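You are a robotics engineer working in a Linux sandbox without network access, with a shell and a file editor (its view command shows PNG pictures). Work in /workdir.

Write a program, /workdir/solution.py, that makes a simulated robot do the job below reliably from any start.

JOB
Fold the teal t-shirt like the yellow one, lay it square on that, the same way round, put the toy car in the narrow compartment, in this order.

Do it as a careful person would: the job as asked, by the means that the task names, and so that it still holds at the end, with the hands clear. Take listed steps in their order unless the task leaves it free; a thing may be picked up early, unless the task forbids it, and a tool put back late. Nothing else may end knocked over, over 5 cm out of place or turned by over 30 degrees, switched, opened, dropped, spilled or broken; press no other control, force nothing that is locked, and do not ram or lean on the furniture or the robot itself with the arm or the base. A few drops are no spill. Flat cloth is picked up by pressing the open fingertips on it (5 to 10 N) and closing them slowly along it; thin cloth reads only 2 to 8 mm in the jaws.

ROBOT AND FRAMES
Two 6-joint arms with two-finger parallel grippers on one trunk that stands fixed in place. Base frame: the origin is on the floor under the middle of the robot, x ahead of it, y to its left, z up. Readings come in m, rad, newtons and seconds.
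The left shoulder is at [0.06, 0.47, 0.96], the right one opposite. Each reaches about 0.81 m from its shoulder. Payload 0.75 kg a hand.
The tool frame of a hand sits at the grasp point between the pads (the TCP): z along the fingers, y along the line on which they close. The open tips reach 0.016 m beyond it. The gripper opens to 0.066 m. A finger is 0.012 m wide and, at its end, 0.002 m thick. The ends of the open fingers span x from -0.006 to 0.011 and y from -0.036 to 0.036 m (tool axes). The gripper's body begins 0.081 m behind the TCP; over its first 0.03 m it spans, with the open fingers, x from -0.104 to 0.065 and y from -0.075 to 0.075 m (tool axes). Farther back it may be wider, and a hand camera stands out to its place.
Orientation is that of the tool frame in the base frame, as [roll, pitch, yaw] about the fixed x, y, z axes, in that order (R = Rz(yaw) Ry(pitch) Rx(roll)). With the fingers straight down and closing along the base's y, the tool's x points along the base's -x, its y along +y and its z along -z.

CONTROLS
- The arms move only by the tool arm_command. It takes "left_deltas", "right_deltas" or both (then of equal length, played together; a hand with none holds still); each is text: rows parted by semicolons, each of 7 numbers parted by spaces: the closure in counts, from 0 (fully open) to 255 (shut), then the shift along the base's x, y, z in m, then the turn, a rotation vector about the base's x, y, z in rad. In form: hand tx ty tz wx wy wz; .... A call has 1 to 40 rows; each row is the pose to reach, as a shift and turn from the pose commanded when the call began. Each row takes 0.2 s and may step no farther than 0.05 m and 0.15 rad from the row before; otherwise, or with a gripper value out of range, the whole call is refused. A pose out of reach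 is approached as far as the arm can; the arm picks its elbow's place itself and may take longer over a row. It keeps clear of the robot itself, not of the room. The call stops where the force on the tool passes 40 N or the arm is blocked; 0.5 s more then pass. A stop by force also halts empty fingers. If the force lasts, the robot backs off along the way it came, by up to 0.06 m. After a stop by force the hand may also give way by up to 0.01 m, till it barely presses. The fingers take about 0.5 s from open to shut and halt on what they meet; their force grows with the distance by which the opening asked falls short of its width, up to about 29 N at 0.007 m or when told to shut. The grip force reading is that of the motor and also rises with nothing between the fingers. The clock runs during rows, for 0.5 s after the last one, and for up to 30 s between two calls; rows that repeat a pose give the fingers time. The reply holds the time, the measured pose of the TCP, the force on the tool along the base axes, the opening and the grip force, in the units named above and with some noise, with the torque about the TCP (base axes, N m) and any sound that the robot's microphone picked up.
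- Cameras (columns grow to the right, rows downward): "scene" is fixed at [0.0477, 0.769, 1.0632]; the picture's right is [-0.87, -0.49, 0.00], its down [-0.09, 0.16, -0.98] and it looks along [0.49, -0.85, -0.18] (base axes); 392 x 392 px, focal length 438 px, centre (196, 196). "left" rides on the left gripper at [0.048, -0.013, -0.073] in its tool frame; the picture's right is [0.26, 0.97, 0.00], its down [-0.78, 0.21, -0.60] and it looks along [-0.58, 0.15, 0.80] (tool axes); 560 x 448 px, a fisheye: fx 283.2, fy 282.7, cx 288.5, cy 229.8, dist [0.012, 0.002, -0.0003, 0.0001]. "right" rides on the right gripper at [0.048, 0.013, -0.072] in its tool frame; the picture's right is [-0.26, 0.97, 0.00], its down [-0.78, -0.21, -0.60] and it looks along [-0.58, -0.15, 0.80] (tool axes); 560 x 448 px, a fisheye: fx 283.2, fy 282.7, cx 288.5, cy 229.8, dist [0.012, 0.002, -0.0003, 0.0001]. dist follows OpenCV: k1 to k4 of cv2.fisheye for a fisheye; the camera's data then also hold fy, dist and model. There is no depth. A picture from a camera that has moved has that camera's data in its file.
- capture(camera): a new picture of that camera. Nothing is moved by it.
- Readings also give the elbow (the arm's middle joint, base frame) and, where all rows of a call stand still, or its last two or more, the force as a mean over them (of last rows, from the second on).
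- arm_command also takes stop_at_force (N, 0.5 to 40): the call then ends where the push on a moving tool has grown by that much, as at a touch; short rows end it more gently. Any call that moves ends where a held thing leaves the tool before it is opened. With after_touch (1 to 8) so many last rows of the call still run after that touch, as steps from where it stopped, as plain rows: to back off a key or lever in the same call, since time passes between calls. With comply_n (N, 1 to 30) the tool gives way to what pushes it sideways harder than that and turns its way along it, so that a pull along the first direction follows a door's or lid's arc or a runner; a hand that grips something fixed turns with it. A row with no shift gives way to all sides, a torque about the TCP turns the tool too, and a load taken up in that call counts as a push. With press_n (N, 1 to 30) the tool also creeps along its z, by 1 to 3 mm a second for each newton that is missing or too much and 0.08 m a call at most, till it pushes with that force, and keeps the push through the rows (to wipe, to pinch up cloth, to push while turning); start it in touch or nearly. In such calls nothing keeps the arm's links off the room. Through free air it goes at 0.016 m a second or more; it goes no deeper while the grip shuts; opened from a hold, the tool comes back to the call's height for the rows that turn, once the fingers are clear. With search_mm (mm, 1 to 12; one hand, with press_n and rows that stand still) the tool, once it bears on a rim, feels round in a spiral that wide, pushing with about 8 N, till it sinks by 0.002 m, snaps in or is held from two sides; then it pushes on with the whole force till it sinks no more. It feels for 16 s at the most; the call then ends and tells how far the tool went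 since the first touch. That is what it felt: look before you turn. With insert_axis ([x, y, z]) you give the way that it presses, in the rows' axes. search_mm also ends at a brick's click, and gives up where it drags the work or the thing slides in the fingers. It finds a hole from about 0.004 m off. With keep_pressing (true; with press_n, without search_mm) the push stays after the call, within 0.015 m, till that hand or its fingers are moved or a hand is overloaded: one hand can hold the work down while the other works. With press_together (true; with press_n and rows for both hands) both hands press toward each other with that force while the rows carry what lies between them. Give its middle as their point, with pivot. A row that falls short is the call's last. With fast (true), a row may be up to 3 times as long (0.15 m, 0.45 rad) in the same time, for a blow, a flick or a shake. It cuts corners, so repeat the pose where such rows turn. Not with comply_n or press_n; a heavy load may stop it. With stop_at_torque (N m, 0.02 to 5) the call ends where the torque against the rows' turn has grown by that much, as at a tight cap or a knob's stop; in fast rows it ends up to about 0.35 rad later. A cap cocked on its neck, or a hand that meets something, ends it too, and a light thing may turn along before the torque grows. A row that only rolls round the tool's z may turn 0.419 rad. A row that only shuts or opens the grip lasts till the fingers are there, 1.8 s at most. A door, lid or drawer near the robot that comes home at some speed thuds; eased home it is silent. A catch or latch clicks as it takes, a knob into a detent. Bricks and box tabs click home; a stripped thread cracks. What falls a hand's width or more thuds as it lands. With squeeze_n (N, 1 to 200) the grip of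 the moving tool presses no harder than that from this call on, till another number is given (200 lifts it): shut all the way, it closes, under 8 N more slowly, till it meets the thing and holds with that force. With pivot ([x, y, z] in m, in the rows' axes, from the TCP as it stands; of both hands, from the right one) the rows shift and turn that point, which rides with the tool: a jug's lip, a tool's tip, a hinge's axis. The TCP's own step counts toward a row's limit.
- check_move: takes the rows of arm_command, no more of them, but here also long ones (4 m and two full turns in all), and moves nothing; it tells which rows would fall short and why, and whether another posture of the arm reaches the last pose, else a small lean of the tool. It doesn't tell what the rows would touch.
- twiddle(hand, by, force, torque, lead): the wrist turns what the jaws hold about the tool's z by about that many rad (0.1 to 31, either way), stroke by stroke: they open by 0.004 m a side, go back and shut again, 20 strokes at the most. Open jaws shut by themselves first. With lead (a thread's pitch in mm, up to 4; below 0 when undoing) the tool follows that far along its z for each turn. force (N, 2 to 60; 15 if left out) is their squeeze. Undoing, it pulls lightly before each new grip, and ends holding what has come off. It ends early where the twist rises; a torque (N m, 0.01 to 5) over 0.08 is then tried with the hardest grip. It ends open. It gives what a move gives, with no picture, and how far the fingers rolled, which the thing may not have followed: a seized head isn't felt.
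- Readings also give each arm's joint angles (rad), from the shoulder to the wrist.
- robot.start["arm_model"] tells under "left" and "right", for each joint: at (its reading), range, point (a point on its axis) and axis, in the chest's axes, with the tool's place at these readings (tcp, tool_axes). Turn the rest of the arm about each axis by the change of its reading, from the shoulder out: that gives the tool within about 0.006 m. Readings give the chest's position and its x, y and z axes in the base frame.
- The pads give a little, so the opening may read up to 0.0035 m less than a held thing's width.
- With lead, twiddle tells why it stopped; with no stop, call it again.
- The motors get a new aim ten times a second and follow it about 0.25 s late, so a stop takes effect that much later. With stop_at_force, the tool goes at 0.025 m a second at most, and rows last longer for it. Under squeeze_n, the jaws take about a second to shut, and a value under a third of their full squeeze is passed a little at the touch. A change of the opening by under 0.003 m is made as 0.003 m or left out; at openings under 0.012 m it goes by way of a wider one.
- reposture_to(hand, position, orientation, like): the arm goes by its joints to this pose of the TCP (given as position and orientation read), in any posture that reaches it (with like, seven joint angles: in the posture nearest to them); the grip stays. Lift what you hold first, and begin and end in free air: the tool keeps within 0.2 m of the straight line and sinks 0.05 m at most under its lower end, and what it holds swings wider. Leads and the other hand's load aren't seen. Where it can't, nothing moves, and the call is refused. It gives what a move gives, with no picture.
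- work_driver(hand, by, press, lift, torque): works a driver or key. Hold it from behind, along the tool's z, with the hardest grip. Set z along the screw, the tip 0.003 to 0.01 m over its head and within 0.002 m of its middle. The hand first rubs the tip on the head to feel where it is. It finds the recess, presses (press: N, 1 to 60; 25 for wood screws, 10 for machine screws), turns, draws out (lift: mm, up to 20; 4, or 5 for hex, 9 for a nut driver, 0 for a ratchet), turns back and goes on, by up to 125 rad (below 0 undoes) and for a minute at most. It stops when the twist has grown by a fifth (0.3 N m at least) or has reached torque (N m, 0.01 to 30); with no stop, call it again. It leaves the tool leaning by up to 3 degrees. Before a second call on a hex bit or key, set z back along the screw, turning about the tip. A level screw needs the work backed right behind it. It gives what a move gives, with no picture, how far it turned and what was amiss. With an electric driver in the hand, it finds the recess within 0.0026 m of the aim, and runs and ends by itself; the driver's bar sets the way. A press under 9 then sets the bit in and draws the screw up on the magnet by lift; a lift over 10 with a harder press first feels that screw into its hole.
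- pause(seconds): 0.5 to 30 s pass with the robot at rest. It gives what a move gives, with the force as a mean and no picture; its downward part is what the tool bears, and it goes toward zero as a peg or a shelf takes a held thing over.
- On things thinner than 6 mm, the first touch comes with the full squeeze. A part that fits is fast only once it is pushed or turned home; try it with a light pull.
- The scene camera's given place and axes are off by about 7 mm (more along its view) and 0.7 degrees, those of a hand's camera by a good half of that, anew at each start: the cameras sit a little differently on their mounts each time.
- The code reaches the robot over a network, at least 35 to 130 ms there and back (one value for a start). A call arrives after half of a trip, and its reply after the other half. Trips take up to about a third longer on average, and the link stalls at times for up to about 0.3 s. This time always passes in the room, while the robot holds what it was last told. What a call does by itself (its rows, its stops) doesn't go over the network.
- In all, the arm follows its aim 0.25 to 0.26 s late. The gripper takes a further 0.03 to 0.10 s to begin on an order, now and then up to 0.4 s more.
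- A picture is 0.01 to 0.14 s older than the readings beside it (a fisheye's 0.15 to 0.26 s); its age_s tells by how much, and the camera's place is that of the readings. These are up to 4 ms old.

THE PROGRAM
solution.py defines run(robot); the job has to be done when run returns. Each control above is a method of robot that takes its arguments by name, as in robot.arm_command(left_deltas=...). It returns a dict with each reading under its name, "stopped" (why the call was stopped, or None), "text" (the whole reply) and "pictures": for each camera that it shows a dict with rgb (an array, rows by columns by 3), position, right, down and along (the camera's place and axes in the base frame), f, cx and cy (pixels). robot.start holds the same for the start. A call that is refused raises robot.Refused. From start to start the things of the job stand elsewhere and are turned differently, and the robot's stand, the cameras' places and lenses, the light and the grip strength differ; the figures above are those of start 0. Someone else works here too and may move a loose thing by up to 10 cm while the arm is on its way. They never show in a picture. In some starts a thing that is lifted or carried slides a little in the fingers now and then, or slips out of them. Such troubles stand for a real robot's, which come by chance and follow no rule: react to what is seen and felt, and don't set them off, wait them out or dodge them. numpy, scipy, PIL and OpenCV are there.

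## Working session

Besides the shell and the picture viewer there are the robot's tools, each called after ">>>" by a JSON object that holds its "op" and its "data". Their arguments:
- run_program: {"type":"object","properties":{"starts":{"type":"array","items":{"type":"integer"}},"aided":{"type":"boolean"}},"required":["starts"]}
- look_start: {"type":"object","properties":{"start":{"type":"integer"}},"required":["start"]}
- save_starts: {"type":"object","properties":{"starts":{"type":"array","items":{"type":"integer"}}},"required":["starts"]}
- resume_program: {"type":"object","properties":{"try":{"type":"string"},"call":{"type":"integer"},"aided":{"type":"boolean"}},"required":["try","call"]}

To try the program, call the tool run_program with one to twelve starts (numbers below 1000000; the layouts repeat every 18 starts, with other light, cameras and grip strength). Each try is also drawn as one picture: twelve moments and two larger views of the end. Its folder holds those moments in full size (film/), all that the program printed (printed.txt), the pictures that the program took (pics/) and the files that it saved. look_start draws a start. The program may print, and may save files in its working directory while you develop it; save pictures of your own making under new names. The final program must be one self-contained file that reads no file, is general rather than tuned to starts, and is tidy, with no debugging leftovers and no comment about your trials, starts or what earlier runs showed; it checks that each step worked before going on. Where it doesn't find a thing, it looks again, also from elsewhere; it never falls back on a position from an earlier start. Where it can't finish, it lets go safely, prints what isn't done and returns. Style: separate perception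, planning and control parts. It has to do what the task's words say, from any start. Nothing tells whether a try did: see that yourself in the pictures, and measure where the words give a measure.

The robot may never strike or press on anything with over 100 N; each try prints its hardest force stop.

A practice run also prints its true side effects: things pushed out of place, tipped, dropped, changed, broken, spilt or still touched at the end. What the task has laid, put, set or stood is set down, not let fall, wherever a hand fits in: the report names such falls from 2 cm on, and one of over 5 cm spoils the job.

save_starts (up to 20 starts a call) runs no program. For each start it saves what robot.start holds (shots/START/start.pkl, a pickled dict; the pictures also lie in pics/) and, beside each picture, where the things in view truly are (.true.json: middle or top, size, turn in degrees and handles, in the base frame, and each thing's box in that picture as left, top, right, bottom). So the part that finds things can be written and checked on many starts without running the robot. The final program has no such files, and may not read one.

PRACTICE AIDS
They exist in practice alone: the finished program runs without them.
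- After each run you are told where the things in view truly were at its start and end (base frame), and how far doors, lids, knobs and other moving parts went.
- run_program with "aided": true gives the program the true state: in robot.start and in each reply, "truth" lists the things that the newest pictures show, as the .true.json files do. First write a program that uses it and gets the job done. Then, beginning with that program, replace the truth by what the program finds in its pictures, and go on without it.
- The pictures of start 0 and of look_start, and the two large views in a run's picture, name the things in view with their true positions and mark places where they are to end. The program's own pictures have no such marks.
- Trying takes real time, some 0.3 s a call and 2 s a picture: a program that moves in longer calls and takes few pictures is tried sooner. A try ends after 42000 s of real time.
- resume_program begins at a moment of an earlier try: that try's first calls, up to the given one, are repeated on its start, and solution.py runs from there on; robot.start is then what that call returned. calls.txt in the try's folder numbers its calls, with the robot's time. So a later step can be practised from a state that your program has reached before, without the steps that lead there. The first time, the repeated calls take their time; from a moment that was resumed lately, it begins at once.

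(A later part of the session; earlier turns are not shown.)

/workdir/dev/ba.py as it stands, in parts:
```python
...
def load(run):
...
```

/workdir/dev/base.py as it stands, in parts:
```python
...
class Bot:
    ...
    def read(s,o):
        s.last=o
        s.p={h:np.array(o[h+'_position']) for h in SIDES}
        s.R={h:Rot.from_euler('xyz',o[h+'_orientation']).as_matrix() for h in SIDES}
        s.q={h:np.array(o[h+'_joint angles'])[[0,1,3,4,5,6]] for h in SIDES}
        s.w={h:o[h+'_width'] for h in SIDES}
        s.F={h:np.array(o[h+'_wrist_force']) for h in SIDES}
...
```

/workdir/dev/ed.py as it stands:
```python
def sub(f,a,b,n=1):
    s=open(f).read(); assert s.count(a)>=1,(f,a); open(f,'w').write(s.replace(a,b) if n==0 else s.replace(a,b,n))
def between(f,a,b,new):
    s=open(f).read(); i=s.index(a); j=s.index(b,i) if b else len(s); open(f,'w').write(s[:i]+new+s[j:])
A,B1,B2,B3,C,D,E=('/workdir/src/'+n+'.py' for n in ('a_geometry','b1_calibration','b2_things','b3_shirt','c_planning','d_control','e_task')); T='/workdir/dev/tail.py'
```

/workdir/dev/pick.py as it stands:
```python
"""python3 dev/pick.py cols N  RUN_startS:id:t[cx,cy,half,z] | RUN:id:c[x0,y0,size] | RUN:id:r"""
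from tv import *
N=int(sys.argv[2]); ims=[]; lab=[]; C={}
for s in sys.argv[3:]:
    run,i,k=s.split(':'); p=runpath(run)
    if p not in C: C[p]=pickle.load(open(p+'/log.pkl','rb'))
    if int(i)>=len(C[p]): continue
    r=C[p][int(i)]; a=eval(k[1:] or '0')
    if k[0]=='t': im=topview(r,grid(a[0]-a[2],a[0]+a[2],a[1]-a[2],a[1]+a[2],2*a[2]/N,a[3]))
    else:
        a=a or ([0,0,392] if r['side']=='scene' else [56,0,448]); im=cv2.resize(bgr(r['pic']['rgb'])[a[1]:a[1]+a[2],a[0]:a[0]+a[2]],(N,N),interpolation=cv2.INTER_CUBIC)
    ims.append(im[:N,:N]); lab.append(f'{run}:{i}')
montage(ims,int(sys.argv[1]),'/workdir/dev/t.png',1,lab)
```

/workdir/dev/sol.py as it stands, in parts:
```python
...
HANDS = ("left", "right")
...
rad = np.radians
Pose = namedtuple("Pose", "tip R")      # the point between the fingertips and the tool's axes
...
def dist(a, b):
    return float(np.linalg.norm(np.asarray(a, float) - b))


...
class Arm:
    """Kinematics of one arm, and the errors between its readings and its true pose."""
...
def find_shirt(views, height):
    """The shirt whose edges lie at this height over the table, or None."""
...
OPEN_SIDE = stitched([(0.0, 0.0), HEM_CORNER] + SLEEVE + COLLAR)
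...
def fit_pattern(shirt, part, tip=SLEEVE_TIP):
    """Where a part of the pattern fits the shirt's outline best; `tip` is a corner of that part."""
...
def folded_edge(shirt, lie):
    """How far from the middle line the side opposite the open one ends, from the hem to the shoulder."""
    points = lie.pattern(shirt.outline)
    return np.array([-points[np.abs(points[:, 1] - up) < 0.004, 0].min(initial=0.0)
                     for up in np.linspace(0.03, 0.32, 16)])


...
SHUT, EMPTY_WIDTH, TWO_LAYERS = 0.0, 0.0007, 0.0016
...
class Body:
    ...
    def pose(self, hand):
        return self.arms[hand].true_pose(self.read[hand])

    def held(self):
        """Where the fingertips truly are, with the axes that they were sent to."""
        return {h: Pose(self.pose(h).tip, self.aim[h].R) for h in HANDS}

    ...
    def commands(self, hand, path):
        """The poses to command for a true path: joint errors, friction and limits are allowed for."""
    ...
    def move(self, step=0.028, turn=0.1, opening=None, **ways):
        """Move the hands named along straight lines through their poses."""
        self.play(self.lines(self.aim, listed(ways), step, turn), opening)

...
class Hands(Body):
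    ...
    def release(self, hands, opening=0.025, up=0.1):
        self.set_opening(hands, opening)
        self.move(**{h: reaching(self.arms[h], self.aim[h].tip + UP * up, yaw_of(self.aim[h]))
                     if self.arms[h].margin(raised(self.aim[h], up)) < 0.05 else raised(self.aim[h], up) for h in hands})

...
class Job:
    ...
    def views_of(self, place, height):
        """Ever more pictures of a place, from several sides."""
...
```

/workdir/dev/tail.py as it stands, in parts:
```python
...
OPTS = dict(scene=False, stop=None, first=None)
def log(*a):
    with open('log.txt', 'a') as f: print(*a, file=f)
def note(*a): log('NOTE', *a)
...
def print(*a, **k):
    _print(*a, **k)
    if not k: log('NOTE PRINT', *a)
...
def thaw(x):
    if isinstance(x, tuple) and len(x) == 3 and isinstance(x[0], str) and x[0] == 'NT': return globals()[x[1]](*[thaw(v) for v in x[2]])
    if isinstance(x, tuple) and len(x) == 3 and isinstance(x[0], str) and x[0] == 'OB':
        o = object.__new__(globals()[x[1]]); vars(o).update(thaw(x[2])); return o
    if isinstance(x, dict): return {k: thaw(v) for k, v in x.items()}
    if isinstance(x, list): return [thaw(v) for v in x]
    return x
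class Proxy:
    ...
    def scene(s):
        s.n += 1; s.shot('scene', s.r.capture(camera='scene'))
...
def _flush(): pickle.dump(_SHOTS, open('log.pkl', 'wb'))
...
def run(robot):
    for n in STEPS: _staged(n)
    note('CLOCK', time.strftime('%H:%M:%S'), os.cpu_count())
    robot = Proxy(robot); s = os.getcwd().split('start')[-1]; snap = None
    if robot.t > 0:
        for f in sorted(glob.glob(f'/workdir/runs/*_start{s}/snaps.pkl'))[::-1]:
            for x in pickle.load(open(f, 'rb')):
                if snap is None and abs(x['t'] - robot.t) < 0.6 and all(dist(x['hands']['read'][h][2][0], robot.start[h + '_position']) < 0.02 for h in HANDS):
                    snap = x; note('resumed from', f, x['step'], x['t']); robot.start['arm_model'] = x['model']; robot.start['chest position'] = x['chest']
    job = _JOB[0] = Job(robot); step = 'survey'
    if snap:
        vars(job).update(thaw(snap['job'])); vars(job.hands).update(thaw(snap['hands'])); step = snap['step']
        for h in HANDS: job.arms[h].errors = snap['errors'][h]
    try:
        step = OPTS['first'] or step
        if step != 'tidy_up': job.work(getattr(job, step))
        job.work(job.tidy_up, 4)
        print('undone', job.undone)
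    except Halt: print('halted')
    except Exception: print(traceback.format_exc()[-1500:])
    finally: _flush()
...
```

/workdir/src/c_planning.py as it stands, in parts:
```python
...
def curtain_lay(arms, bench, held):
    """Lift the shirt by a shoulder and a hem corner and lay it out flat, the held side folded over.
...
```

View /workdir/dev/t.png

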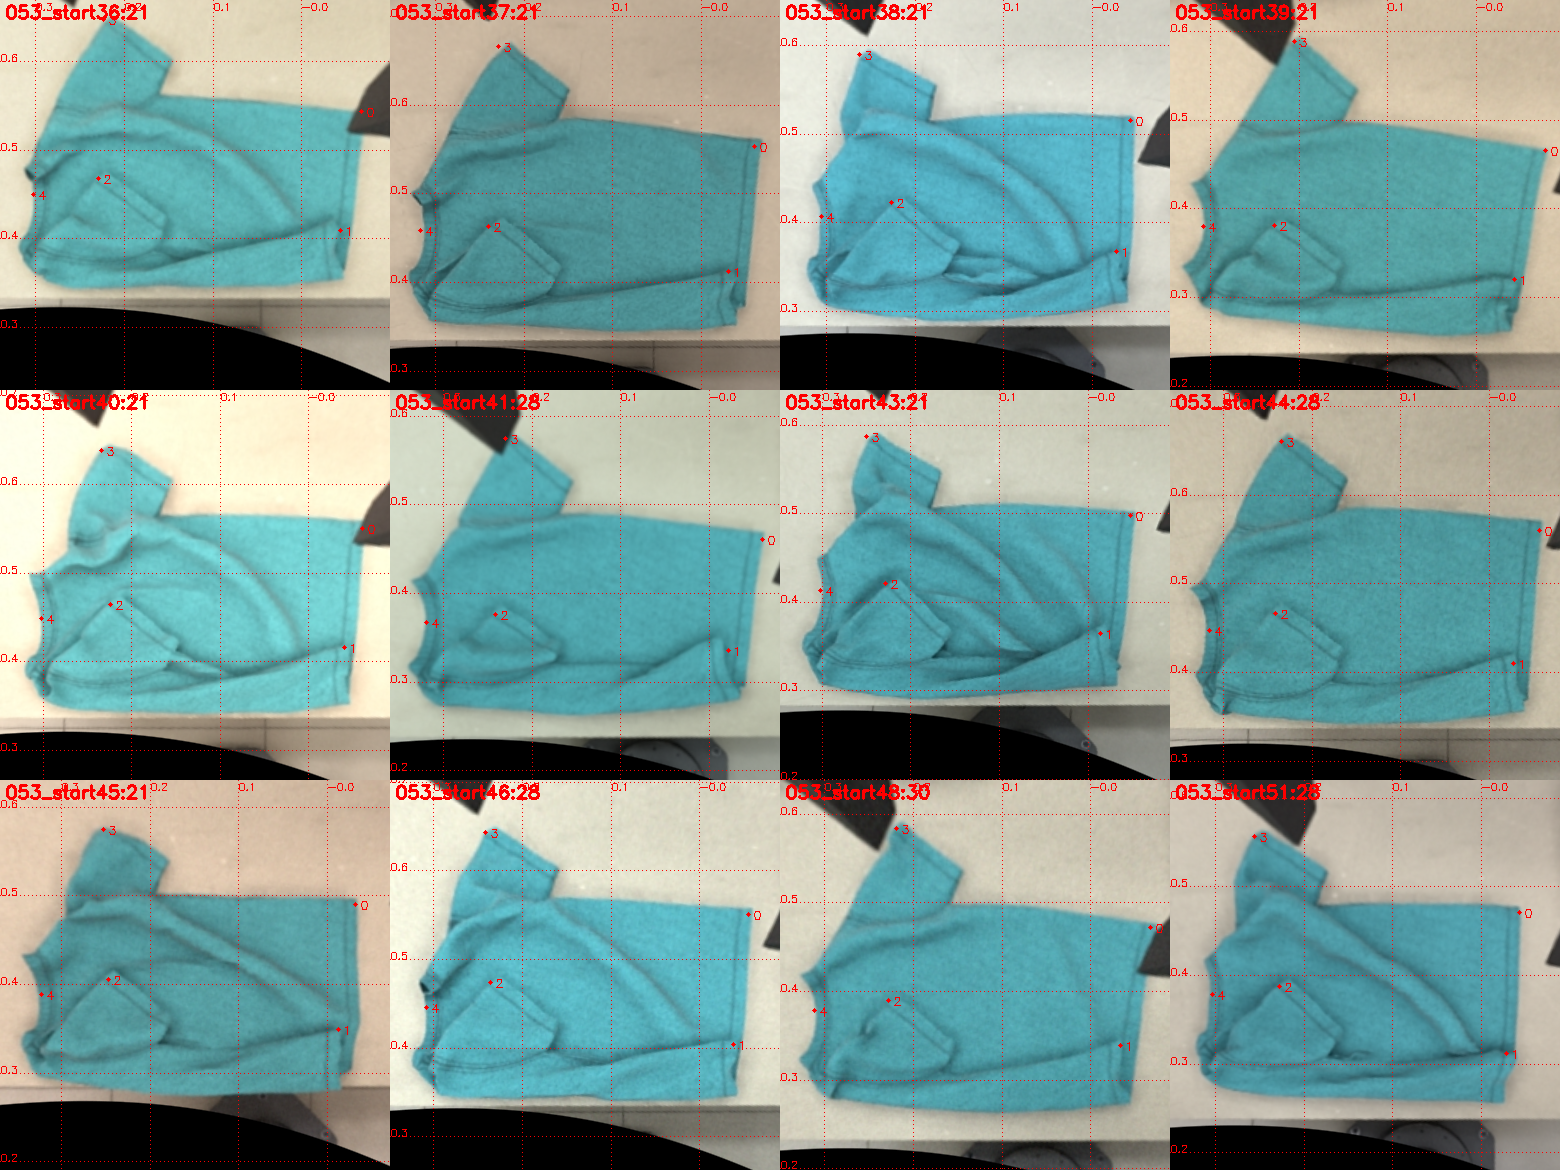

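```bash
cd /workdir/dev; python3 - <<'E' > /tmp/a
import re
for s in (36,37,38,39,40,41,43,44,45,46,48,51):
    L=open(f'../runs/053_start{s}/log.txt').read().splitlines()
    i=[k for k,l in enumerate(L) if 'STEP fold_side' in l][0]
    l=[x for x in L[:i] if 'find_shirt' in x][-1]
    m=re.search(r'shot=(\d+) c=\[ *(\S+) +(\S+) *\]',l)
    print(f'053_start{s}:{m[1]}:t[{m[2]},{m[3]},0.25,0.745]')
E
python3 pick.py 4 390 $(cat /tmp/a)
```

```text
(no output)
```

View /workdir/dev/t.png

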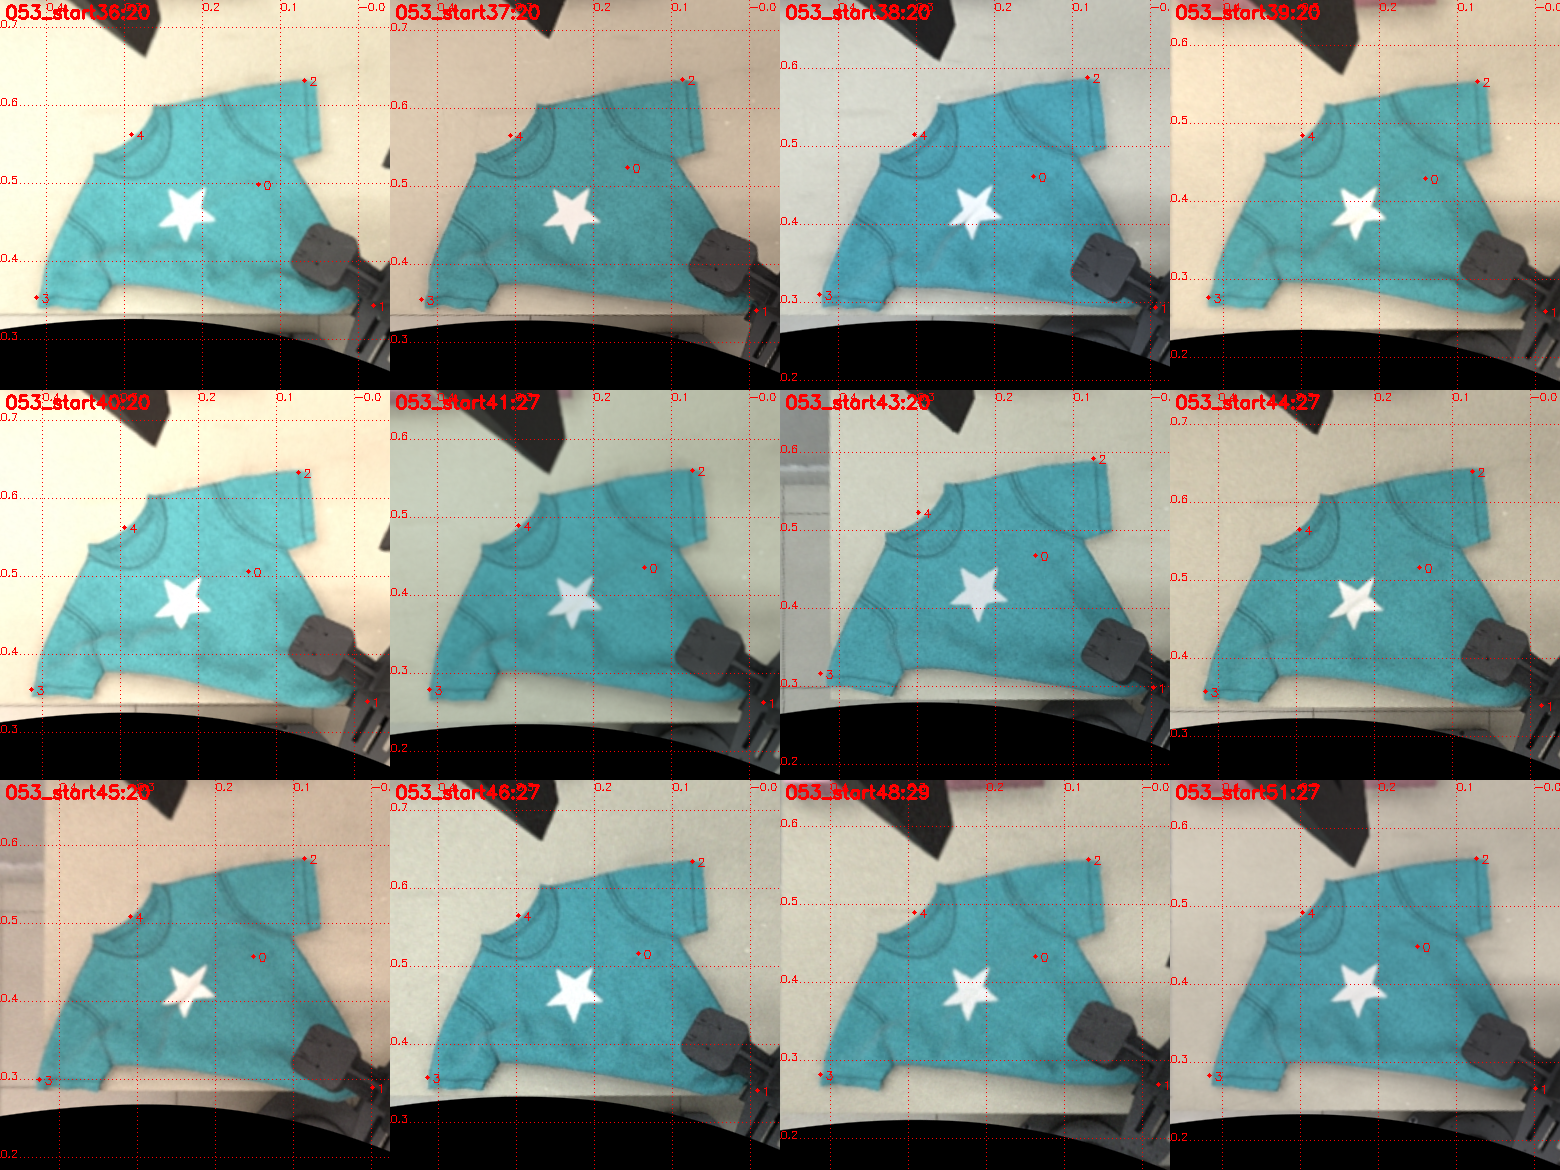

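```bash
cd /workdir; sed -n 60,90p runs/053_start43/calls.txt | cut -c1-200; awk '/STEP spread/{f=1} /STEP fold_across/{f=0} f' runs/053_start43/log.txt | cut -c1-220; cat dev/build.sh
```

```text
60 106.8 s arm_command
61 108.0 s arm_command
62 110.2 s arm_command
63 119.0 s arm_command
64 120.5 s arm_command
65 122.5 s arm_command
66 123.7 s arm_command
67 125.1 s arm_command
68 127.3 s arm_command
69 130.2 s arm_command
70 131.2 s pause
71 131.3 s capture
72 133.4 s arm_command
73 134.4 s pause
74 134.5 s capture
75 137.4 s arm_command
76 138.5 s pause
77 138.6 s capture
78 140.9 s arm_command
79 142.0 s pause
80 142.1 s capture
81 144.1 s arm_command
82 145.1 s pause
83 145.2 s capture
84 151.1 s arm_command
85 152.7 s arm_command
86 154.9 s arm_command
87 158.1 s arm_command
88 159.5 s arm_command
89 161.4 s arm_command
90 166.3 s arm_command
NOTE STEP spread after call 34 t=32.2 real=203
  #35 t=56.9 (229s) make_room_for right tip=[ 0.3025 -0.2495  0.9952] e=[ 2.6  0.6 -4.8] eR=[-0.3  0.3 -0.1] w=0.0659 m=0.74 F=[10.6, 7.7, 3.6]
  #36 t=58.2 (231s) views_of left tip=[0.4253 0.1968 1.0951] e=[ 3.3 -1.  -5.9] eR=[0.4 0.3 0.2] w=0.0659 m=0.28 F=[3.8, -1.8, -5.6]
  shot 16 left [[0.391, 0.259, 0.742], [0.439, 0.158, 0.741], [0.499, 0.15, 0.741], [0.403, 0.331, 0.741]] [0.53, 0.21, 0.742] 0.799
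NOTE find_shirt n=1 shot=16 c=[0.47  0.226] yaw=6 size=[0.192 0.216] fill=0.72 star=None whole=True
  #39 t=61.5 (236s) views_of left tip=[0.4237 0.2497 1.094 ] e=[ 3.4  0.8 -7. ] eR=[0.6 0.3 0.3] w=0.0659 m=0.29 F=[17.2, -12.7, 11.4]
  shot 17 left [[0.391, 0.259, 0.742], [0.439, 0.158, 0.741], [0.499, 0.15, 0.741], [0.403, 0.331, 0.741]] [0.53, 0.21, 0.742] 0.799
NOTE find_shirt n=2 shot=17 c=[0.47  0.226] yaw=6 size=[0.192 0.215] fill=0.72 star=None whole=True
NOTE fit_pattern [0.214 0.115] -45 fit=0.78
NOTE fit_pattern [0.64  0.448] 122 fit=0.83
NOTE corner_to_lift (array([0.388, 0.325]), 82)
  #42 t=66.9 (244s) spread right tip=[ 0.4665 -0.0873  0.9661] e=[ 2.  -2.1 -3.9] eR=[-0.3 -0.  -0.3] w=0.0659 m=0.64 F=[-13.2, -5.8, 1.0]
  #43 t=70.5 (248s) pinch left tip=[0.3946 0.3167 0.7657] e=[-0.5  1.3  0.7] eR=[-0.  -0.1  0.2] w=0.03 m=0.43 F=[3.0, -2.1, 5.9]
  #44 t=71.7 (258s) move left tip=[0.3928 0.3147 0.7388] e=[-2.7  0.6  0.5] eR=[0.  0.1 0.1] w=0.03 m=0.53 F=[-7.9, 4.2, 6.9]
  #45 t=73.8 (311s) _logged_set left tip=[0.3952 0.3131 0.7382] e=[-0.4 -1.  -0. ] eR=[-0.  -0.5  0.3] w=0.0035 m=0.53 F=[-9.6, 6.3, 7.1]
NOTE SHUT {'left': (0.0035, [0.395, 0.313, 0.738])}
  #46 t=78.2 (423s) move left tip=[0.4241 0.1196 1.3376] e=[ 1.1 -0.4 -2.4] eR=[0.4 0.4 0.2] w=0.0035 m=0.46 F=[-7.7, 10.0, -16.4]
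  shot 18 right [[0.447, 0.186, 1.064], [0.436, 0.056, 0.908], [0.414, 0.123, 0.923], [0.43, 0.132, 1.331]] [0.468, 0.174, 1.131] 1.353
  #49 t=83.3 (537s) move right tip=[0.2504 0.0333 0.9667] e=[-1.8  0.1 -3.3] eR=[-0.1  0.6  0.4] w=0.0659 m=0.24 F=[1.2, -13.6, 1.2]
  shot 19 right [[0.437, 0.183, 1.063], [0.446, 0.054, 0.909], [0.411, 0.115, 0.924], [0.43, 0.132, 1.331]] [0.461, 0.173, 1.13] 1.353
NOTE hanging_ends ([[0.443, 0.124, 0.93], [0.442, 0.059, 0.93]], array([0.424, 0.119, 1.338]))
  #52 t=86.8 (616s) move right tip=[0.4486 0.0611 0.9206] e=[-0.6 -1.3 -4.3] eR=[-0.3  0.5 -0.1] w=0.055 m=0.49 F=[-7.4, -14.3, 4.0]
  #53 t=88.6 (663s) _logged_set right tip=[0.4501 0.0626 0.9196] e=[ 0.9  0.2 -5.1] eR=[-0.4  0.4 -0.1] w=0.0027 m=0.49 F=[-7.6, -13.7, 4.2]
NOTE SHUT {'right': (0.0027, [0.45, 0.063, 0.92])}
  #54 t=96.8 (856s) move left tip=[0.3019 0.3938 0.762 ] e=[ 4. -2.  2.] eR=[ 0.  -0.2  0.2] w=0.0035 m=0.16 F=[4.3, -0.8, 6.5]
  #54 t=96.8 (856s) move right tip=[0.2972 0.0011 0.7554] e=[-0.8  1.1 -4.6] eR=[-0.1  0.2 -0.7] w=0.0027 m=0.21 F=[2.6, 3.4, 5.1]
  #55 t=97.9 (886s) _logged_set left tip=[0.2994 0.3944 0.7606] e=[ 1.5 -1.3  0.6] eR=[ 0.2 -0.2 -0.1] w=0.0304 m=0.37 F=[5.3, -0.7, 3.4]
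  #56 t=99.3 (918s) move left tip=[0.2962 0.3935 0.8563] e=[-1.7 -2.3 -3.7] eR=[ 0.2  0.4 -0.2] w=0.0304 m=0.47 F=[-1.6, -1.1, -9.9]
  #57 t=102.5 (999s) views_of left tip=[0.3889 0.1207 1.0957] e=[ 2.1 -0.8 -5.2] eR=[ 0.3 -0.2 -0.1] w=0.0659 m=0.17 F=[-16.6, 19.9, -14.9]
  shot 20 left [[0.468, 0.148, 0.742], [0.299, -0.003, 0.753], [0.592, 0.074, 0.748], [0.317, 0.424, 0.741]] [0.523, 0.298, 0.742] 0.779
NOTE find_shirt n=1 shot=20 c=[0.43  0.226] yaw=4 size=[0.297 0.395] fill=0.64 star=[0.4216 0.222 ] whole=False
NOTE fit_pattern [0.233 0.068] -51 fit=1.00
  #60 t=106.8 (1103s) pinch left tip=[0.5535 0.2002 0.7599] e=[ 0.4  3.5 -5.1] eR=[ 0.3 -0.  -0.1] w=0.0242 m=0.24 F=[2.6, -3.1, 4.3]
  #61 t=108.0 (1131s) move left tip=[0.5505 0.1961 0.7398] e=[ 0.7  1.3 -0.2] eR=[ 0.2 -0.3  0.3] w=0.0242 m=0.22 F=[-1.3, 2.2, 8.2]
  #62 t=110.2 (1196s) _logged_set left tip=[0.5498 0.1948 0.7395] e=[ 0.  -0.  -0.5] eR=[ 0.2 -0.4  0.2] w=0.0027 m=0.22 F=[8.3, -4.7, 8.4]
NOTE SHUT {'left': (0.0027, [0.55, 0.195, 0.739])}
  #64 t=120.5 (1444s) move left tip=[0.3235 0.2937 0.7585] e=[ 0.5 -2.4  0.5] eR=[-0.1 -0.3  0.4] w=0.0023 m=0.17 F=[2.4, -3.1, 5.7]
  #64 t=120.5 (1444s) move right tip=[ 0.2904 -0.0399  0.7592] e=[-2.5 -1.9 -5.8] eR=[-0.1  0.3 -0.2] w=0.0027 m=0.16 F=[9.0, 16.3, -5.9]
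  #65 t=122.5 (1497s) move right tip=[ 0.353  -0.0382  0.755 ] e=[-1.9 -0.2 -2. ] eR=[ 0.1  0.2 -0.3] w=0.0027 m=0.39 F=[-10.4, -12.0, 4.4]
  #66 t=123.7 (1527s) _logged_set left tip=[0.3212 0.2939 0.7566] e=[-1.8 -2.2 -1.4] eR=[0.1 0.  0.4] w=0.0254 m=0.47 F=[-0.8, -0.3, 4.1]
  #66 t=123.7 (1527s) _logged_set right tip=[ 0.3552 -0.037   0.7546] e=[ 0.3  1.  -2.4] eR=[ 0.3  0.1 -0.4] w=0.0246 m=0.39 F=[-10.8, -15.4, 3.4]
  #67 t=125.1 (1545s) move left tip=[0.3217 0.2912 0.8538] e=[-1.3 -4.9 -4.2] eR=[-0.   0.4  0.1] w=0.0254 m=0.56 F=[-1.1, 0.6, -9.7]
  #67 t=125.1 (1545s) move right tip=[ 0.3568 -0.0402  0.8504] e=[ 1.9 -2.2 -6.6] eR=[-0.5  0.5 -0.4] w=0.0246 m=0.44 F=[-0.7, -0.9, -7.7]
NOTE STEP fold_side after call 67 t=125.1 real=1545
  #68 t=127.3 (1549s) make_room_for right tip=[ 0.303  -0.2483  0.9955] e=[ 3.   1.7 -4.5] eR=[-0.4  0.5 -0.4] w=0.0659 m=0.64 F=[9.1, 8.3, 2.0]
  #69 t=130.2 (1553s) views_of left tip=[0.3783 0.1103 1.0987] e=[ 1.  -0.7 -3.9] eR=[ 0.5 -0.   0.2] w=0.0659 m=0.23 F=[-6.1, 8.1, -4.6]
  shot 21 left [[0.497, -0.048, 0.742], [0.364, -0.015, 0.749], [0.421, 0.228, 0.749], [0.587, 0.249, 0.749]] [0.413, 0.301, 0.749] 0.79
NOTE find_shirt n=1 shot=21 c=[0.419 0.127] yaw=-11 size=[0.287 0.354] fill=0.75 star=None whole=False
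  #72 t=133.4 (1559s) views_of left tip=[0.3872 0.1518 1.0957] e=[ 2.1 -0.8 -5.3] eR=[0.7 0.4 0.1] w=0.0659 m=0.24 F=[17.5, -20.3, 13.1]
  shot 22 left [[0.497, -0.048, 0.742], [0.364, -0.015, 0.749], [0.421, 0.228, 0.749], [0.587, 0.249, 0.749]] [0.413, 0.301, 0.749] 0.79
NOTE find_shirt n=2 shot=22 c=[0.419 0.127] yaw=-11 size=[0.287 0.353] fill=0.75 star=None whole=False
  #75 t=137.4 (1566s) views_of left tip=[0.4052 0.104  1.1083] e=[-0.6 -1.  -2.3] eR=[ 0.1  0.4 -0. ] w=0.0659 m=0.28 F=[-15.2, 16.6, -12.3]
  shot 23 left [[0.497, -0.048, 0.742], [0.364, -0.015, 0.749], [0.421, 0.228, 0.749], [0.587, 0.249, 0.749]] [0.413, 0.301, 0.749] 0.79
NOTE find_shirt n=3 shot=23 c=[0.419 0.127] yaw=-11 size=[0.288 0.353] fill=0.75 star=None whole=False
  #78 t=140.9 (1572s) views_of left tip=[0.4795 0.2213 1.1017] e=[ 1.8 -0.6 -2.4] eR=[0.3 0.1 0.1] w=0.0659 m=0.26 F=[-21.6, 13.5, -15.8]
  shot 24 left [[0.497, -0.048, 0.742], [0.364, -0.015, 0.749], [0.421, 0.228, 0.749], [0.587, 0.249, 0.749]] [0.413, 0.301, 0.749] 0.79
NOTE find_shirt n=4 shot=24 c=[0.419 0.127] yaw=-11 size=[0.288 0.353] fill=0.75 star=None whole=False
  #81 t=144.1 (1578s) views_of left tip=[0.3063 0.1372 1.0987] e=[ 3.6 -1.6 -2.2] eR=[0.3 0.5 0.2] w=0.0659 m=0.28 F=[11.4, -15.9, 11.4]
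  shot 25 left [[0.497, -0.048, 0.742], [0.364, -0.015, 0.749], [0.421, 0.228, 0.749], [0.587, 0.249, 0.749]] [0.413, 0.301, 0.749] 0.79
NOTE find_shirt n=5 shot=25 c=[0.419 0.127] yaw=-11 size=[0.288 0.353] fill=0.75 star=None whole=False
NOTE fit_pattern [ 0.374 -0.05 ] 3 fit=0.86
NOTE folded_edge [65 65 65 66 67 66 67 68 68 68 69 67 66 63 59 54]
  #84 t=151.1 (1588s) pinch left tip=[0.5553 0.2454 0.763 ] e=[-3.1  2.6 -2. ] eR=[0.  0.2 0.5] w=0.023 m=0.26 F=[4.9, -2.0, 4.4]
  #85 t=152.7 (1618s) move left tip=[0.559  0.2399 0.7398] e=[ 0.3 -1.4  2.7] eR=[-0.   0.1  0.4] w=0.023 m=0.26 F=[-15.3, 8.1, 9.4]
  #86 t=154.9 (1681s) _logged_set left tip=[0.56   0.2376 0.7397] e=[ 1.3 -3.7  2.6] eR=[-0.4 -0.3  0.4] w=0.0023 m=0.26 F=[-14.9, 8.0, 9.7]
NOTE SHUT {'left': (0.0023, [0.56, 0.238, 0.74])}
  #87 t=158.1 (1772s) pinch right tip=[ 0.4874 -0.0317  0.762 ] e=[-3.7 -1.1 -4.2] eR=[-0.2  0.1  0.2] w=0.03 m=0.21 F=[3.4, 3.9, 4.1]
  #88 t=159.5 (1814s) move right tip=[ 0.491  -0.0322  0.7449] e=[-0.7  0.4  5.9] eR=[ 0.1 -0.3 -0.1] w=0.03 m=0.17 F=[-15.6, -12.8, 13.8]
  #89 t=161.4 (1880s) _logged_set right tip=[ 0.493  -0.0309  0.745 ] e=[1.3 1.7 6. ] eR=[ 0.4 -0.6 -0.2] w=0.0031 m=0.17 F=[-8.7, -6.1, 10.3]
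NOTE SHUT {'right': (0.0031, [0.493, -0.031, 0.745])}
  #90 t=166.3 (2011s) move left tip=[0.3313 0.2224 0.763 ] e=[ 2.  -1.2 -0.5] eR=[-0.1 -0.2 -0. ] w=0.002 m=0.25 F=[4.2, -0.9, 4.9]
  #90 t=166.3 (2011s) move right tip=[ 0.4077 -0.0373  0.7534] e=[-0.8 -1.2 -4.6] eR=[-0.4  0.4 -0.4] w=0.0027 m=0.16 F=[17.3, 19.5, -5.1]
  #91 t=167.3 (2038s) _logged_set left tip=[0.3303 0.2225 0.7616] e=[ 1.  -1.1 -1.9] eR=[ 0.2 -0.2  0.1] w=0.025 m=0.43 F=[3.9, -0.9, 2.8]
  #91 t=167.3 (2038s) _logged_set right tip=[ 0.4068 -0.0373  0.7528] e=[-1.6 -1.2 -5.2] eR=[-0.4  0.6 -0.5] w=0.0246 m=0.27 F=[14.5, 18.5, -5.6]
  #92 t=168.7 (2062s) move left tip=[0.3281 0.2217 0.8573] e=[-1.2 -1.9 -6.2] eR=[0.3 0.5 0. ] w=0.025 m=0.45 F=[-0.8, 0.3, -9.3]
  #92 t=168.7 (2062s) move right tip=[ 0.4067 -0.0357  0.8486] e=[-1.7  0.3 -9.4] eR=[-0.5  0.6 -0.3] w=0.0246 m=0.31 F=[-0.9, -0.9, -7.4]
NOTE STEP spread after call 196 t=349.4 real=3807
NOTE PRINT halted
#!/bin/bash
# build.sh            -> the clean program;  build.sh dev ['python lines'] -> with the harness
cd /workdir
python3 - "$@" <<'PY'
import glob,sys
s="\n\n".join(open(f).read() for f in sorted(glob.glob('/workdir/src/*.py')))
open('/workdir/dev/sol.py','w').write(s)
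if len(sys.argv)>1: s+=open('/workdir/dev/tail.py').read()+"\n"+"\n".join(sys.argv[2:])+"\n"
compile(s,'solution','exec')
if len(sys.argv)<2 or sys.argv[1]!='none': open('/workdir/solution.py','w').write(s)
PY
```

```bash
cd /workdir/dev; python3 - <<'E'
from ed import *
sub(T,"""    try:
        step = OPTS['first'] or step
""","""    try:
        if OPTS.get('mid'): return OPTS['mid'](_restore(job, s))
        step = OPTS['first'] or step
""")
s=open(T).read()
s+='''
def _restore(job, s):
    """Rebuild the state in the middle of a step from an earlier log."""
    b = job.hands; t = b.robot.t
    for f in sorted(glob.glob(f'/workdir/runs/*_start{s}/log.txt'))[::-1]:
        L = [m for m in (re.match(r'\\s+#(\\d+) t=(\\S+) \\S+ \\S+ (left|right) tip=\\[(.*?)\\] e=\\[(.*?)\\] eR=\\[(.*?)\\] w=(\\S+)', l) for l in open(f)) if m]
        if not any(abs(float(m[2]) - t) < 0.3 for m in L) or not os.path.exists(f.replace('log.txt', 'snaps.pkl')): continue
        snaps = pickle.load(open(f.replace('log.txt', 'snaps.pkl'), 'rb')); snap = [x for x in snaps if x['t'] <= t][-1:]
        if not snap: continue
        snap = snap[0]; later = [x for x in snaps if x['t'] > t][:1] or [snap]
        b.arms.update({h: Arm(snap['model'][h], np.array(snap['chest'])) for h in HANDS})
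        vars(job).update(thaw(later[0]['job']))
        for h in HANDS: b.arms[h].errors = snap['errors'][h]
        last = {h: [m for m in L if m[3] == h and float(m[2]) < t + 0.3][-1] for h in HANDS}
        if any(dist(np.array(last[h][4].split(), float), b.pose(h).tip) > 0.004 for h in HANDS): continue
        for h, m in last.items():
            P = b.pose(h); e, eR = (np.array(m[k].split(), float) for k in (5, 6))
            b.aim[h] = Pose(P.tip - e / 1000, Rotation.from_rotvec(-rad(eR)).as_matrix() @ P.R)
            b.lag[h] = np.zeros(6); b.sent[h] = b.commands(h, [b.aim[h]])[0][0]
            b.holding[h] = float(m[7]) < 0.015; b.opening[h] = SHUT if b.holding[h] else float(m[7])
        b.adrift = False; note('restored from', f, t); return job
    raise RuntimeError('no log')
def _variant():
    q = open('/workdir/dev/queue.txt').read().split(); open('/workdir/dev/queue.txt', 'w').write(' '.join(q[1:])); note('VARIANT', q[0]); return q[0]
'''
open(T,'w').write(s)
E
cat > exp1.py <<'E'
def mid(job):
    v=_variant(); hands=job.hands; held=hands.held()
    ways,turning=curtain_lay(job.arms,job.bench,held)
    cut=lambda a,b:{h:w[a:b] for h,w in ways.items()}
    if v=='film':
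        for i in range(1,8):
            hands.move(0.033,**cut(0 if i==1 else i,i+1)); hands.robot.scene()
        hands.move(0.033,**cut(8,99))
    hands.move(0.02,right=turning); hands.release(HANDS)
    job.shirt_place=np.array([job.bench.near+0.15,job.bench.right+0.18])
    sh=find_shirt(next(job.views_of(job.shirt_place,0.45)),0.004); lie=fit_pattern(sh,OPEN_SIDE); folded_edge(sh,lie)
    _flush()
OPTS['mid']=mid
E
echo film film film > queue.txt; ./build.sh dev "$(cat exp1.py)"; for s in 38 43 51 45 46 40 36 37 39; do grep -B1 "SHUT {'left'" ../runs/053_start$s/log.txt | grep '#' | sed -n 2p | cut -c1-60; done
```

```text
  #62 t=107.9 (1173s) _logged_set left tip=[0.5479 0.2014 0.
  #62 t=110.2 (1196s) _logged_set left tip=[0.5498 0.1948 0.
  #91 t=151.8 (1210s) _logged_set left tip=[0.5264 0.1976 0.
  #62 t=108.4 (1054s) _logged_set left tip=[0.5441 0.2096 0.
  #91 t=147.5 (1272s) _logged_set left tip=[0.6002 0.1967 0.
  #62 t=109.2 (1158s) _logged_set left tip=[0.6002 0.1904 0.
  #62 t=112.0 (1194s) _logged_set left tip=[0.5994 0.1892 0.
  #62 t=111.3 (1123s) _logged_set left tip=[0.6021 0.2004 0.
  #62 t=109.4 (1207s) _logged_set left tip=[0.5172 0.1976 0.
```

>>> {"op": "resume_program", "data": {"try": "053_start43", "call": 62, "aided": true}}

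```text
start 43: the program ran to its end; ended at 136 s after 22 calls; force stops 0; side effects: none; picture: runs/054_start43/film.png
truly, at the start (base frame, m): teal t-shirt middle [0.474, 0.234, 0.762], its own corners (two of the hem, then the upper outer ends) [[0.391, 0.259, 0.742], [0.439, 0.158, 0.741], [0.499, 0.15, 0.741], [0.403, 0.331, 0.741]], the middle of its top edge [0.53, 0.21, 0.742], 26% lying open; toy car middle [0.398, -0.285, 0.759], turned 3.0 degrees; narrow compartment top [0.535, -0.376, 0.77], turned -96.0 degrees; pink gift box middle [0.656, -0.389, 0.774], turned -96.0 degrees; small glue bottle middle [0.435, -0.57, 0.793], turned -90.0 degrees; spare roller sleeve middle [0.513, -0.545, 0.77], turned 90.0 degrees
truly, at the end (base frame, m): teal t-shirt middle [0.41, 0.146, 0.749], its own corners (two of the hem, then the upper outer ends) [[0.504, -0.055, 0.742], [0.361, -0.024, 0.749], [0.424, 0.229, 0.752], [0.598, 0.237, 0.746]], the middle of its top edge [0.408, 0.301, 0.758], 67% lying open; toy car middle [0.398, -0.285, 0.759], turned 3.0 degrees; narrow compartment top [0.535, -0.376, 0.77], turned -96.0 degrees; pink gift box middle [0.656, -0.389, 0.774], turned -96.0 degrees; small glue bottle middle [0.435, -0.57, 0.793], turned -90.0 degrees; spare roller sleeve middle [0.513, -0.545, 0.77], turned 90.0 degrees; round paste brush middle [0.346, -0.604, 0.757], turned 0.0 degrees
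```

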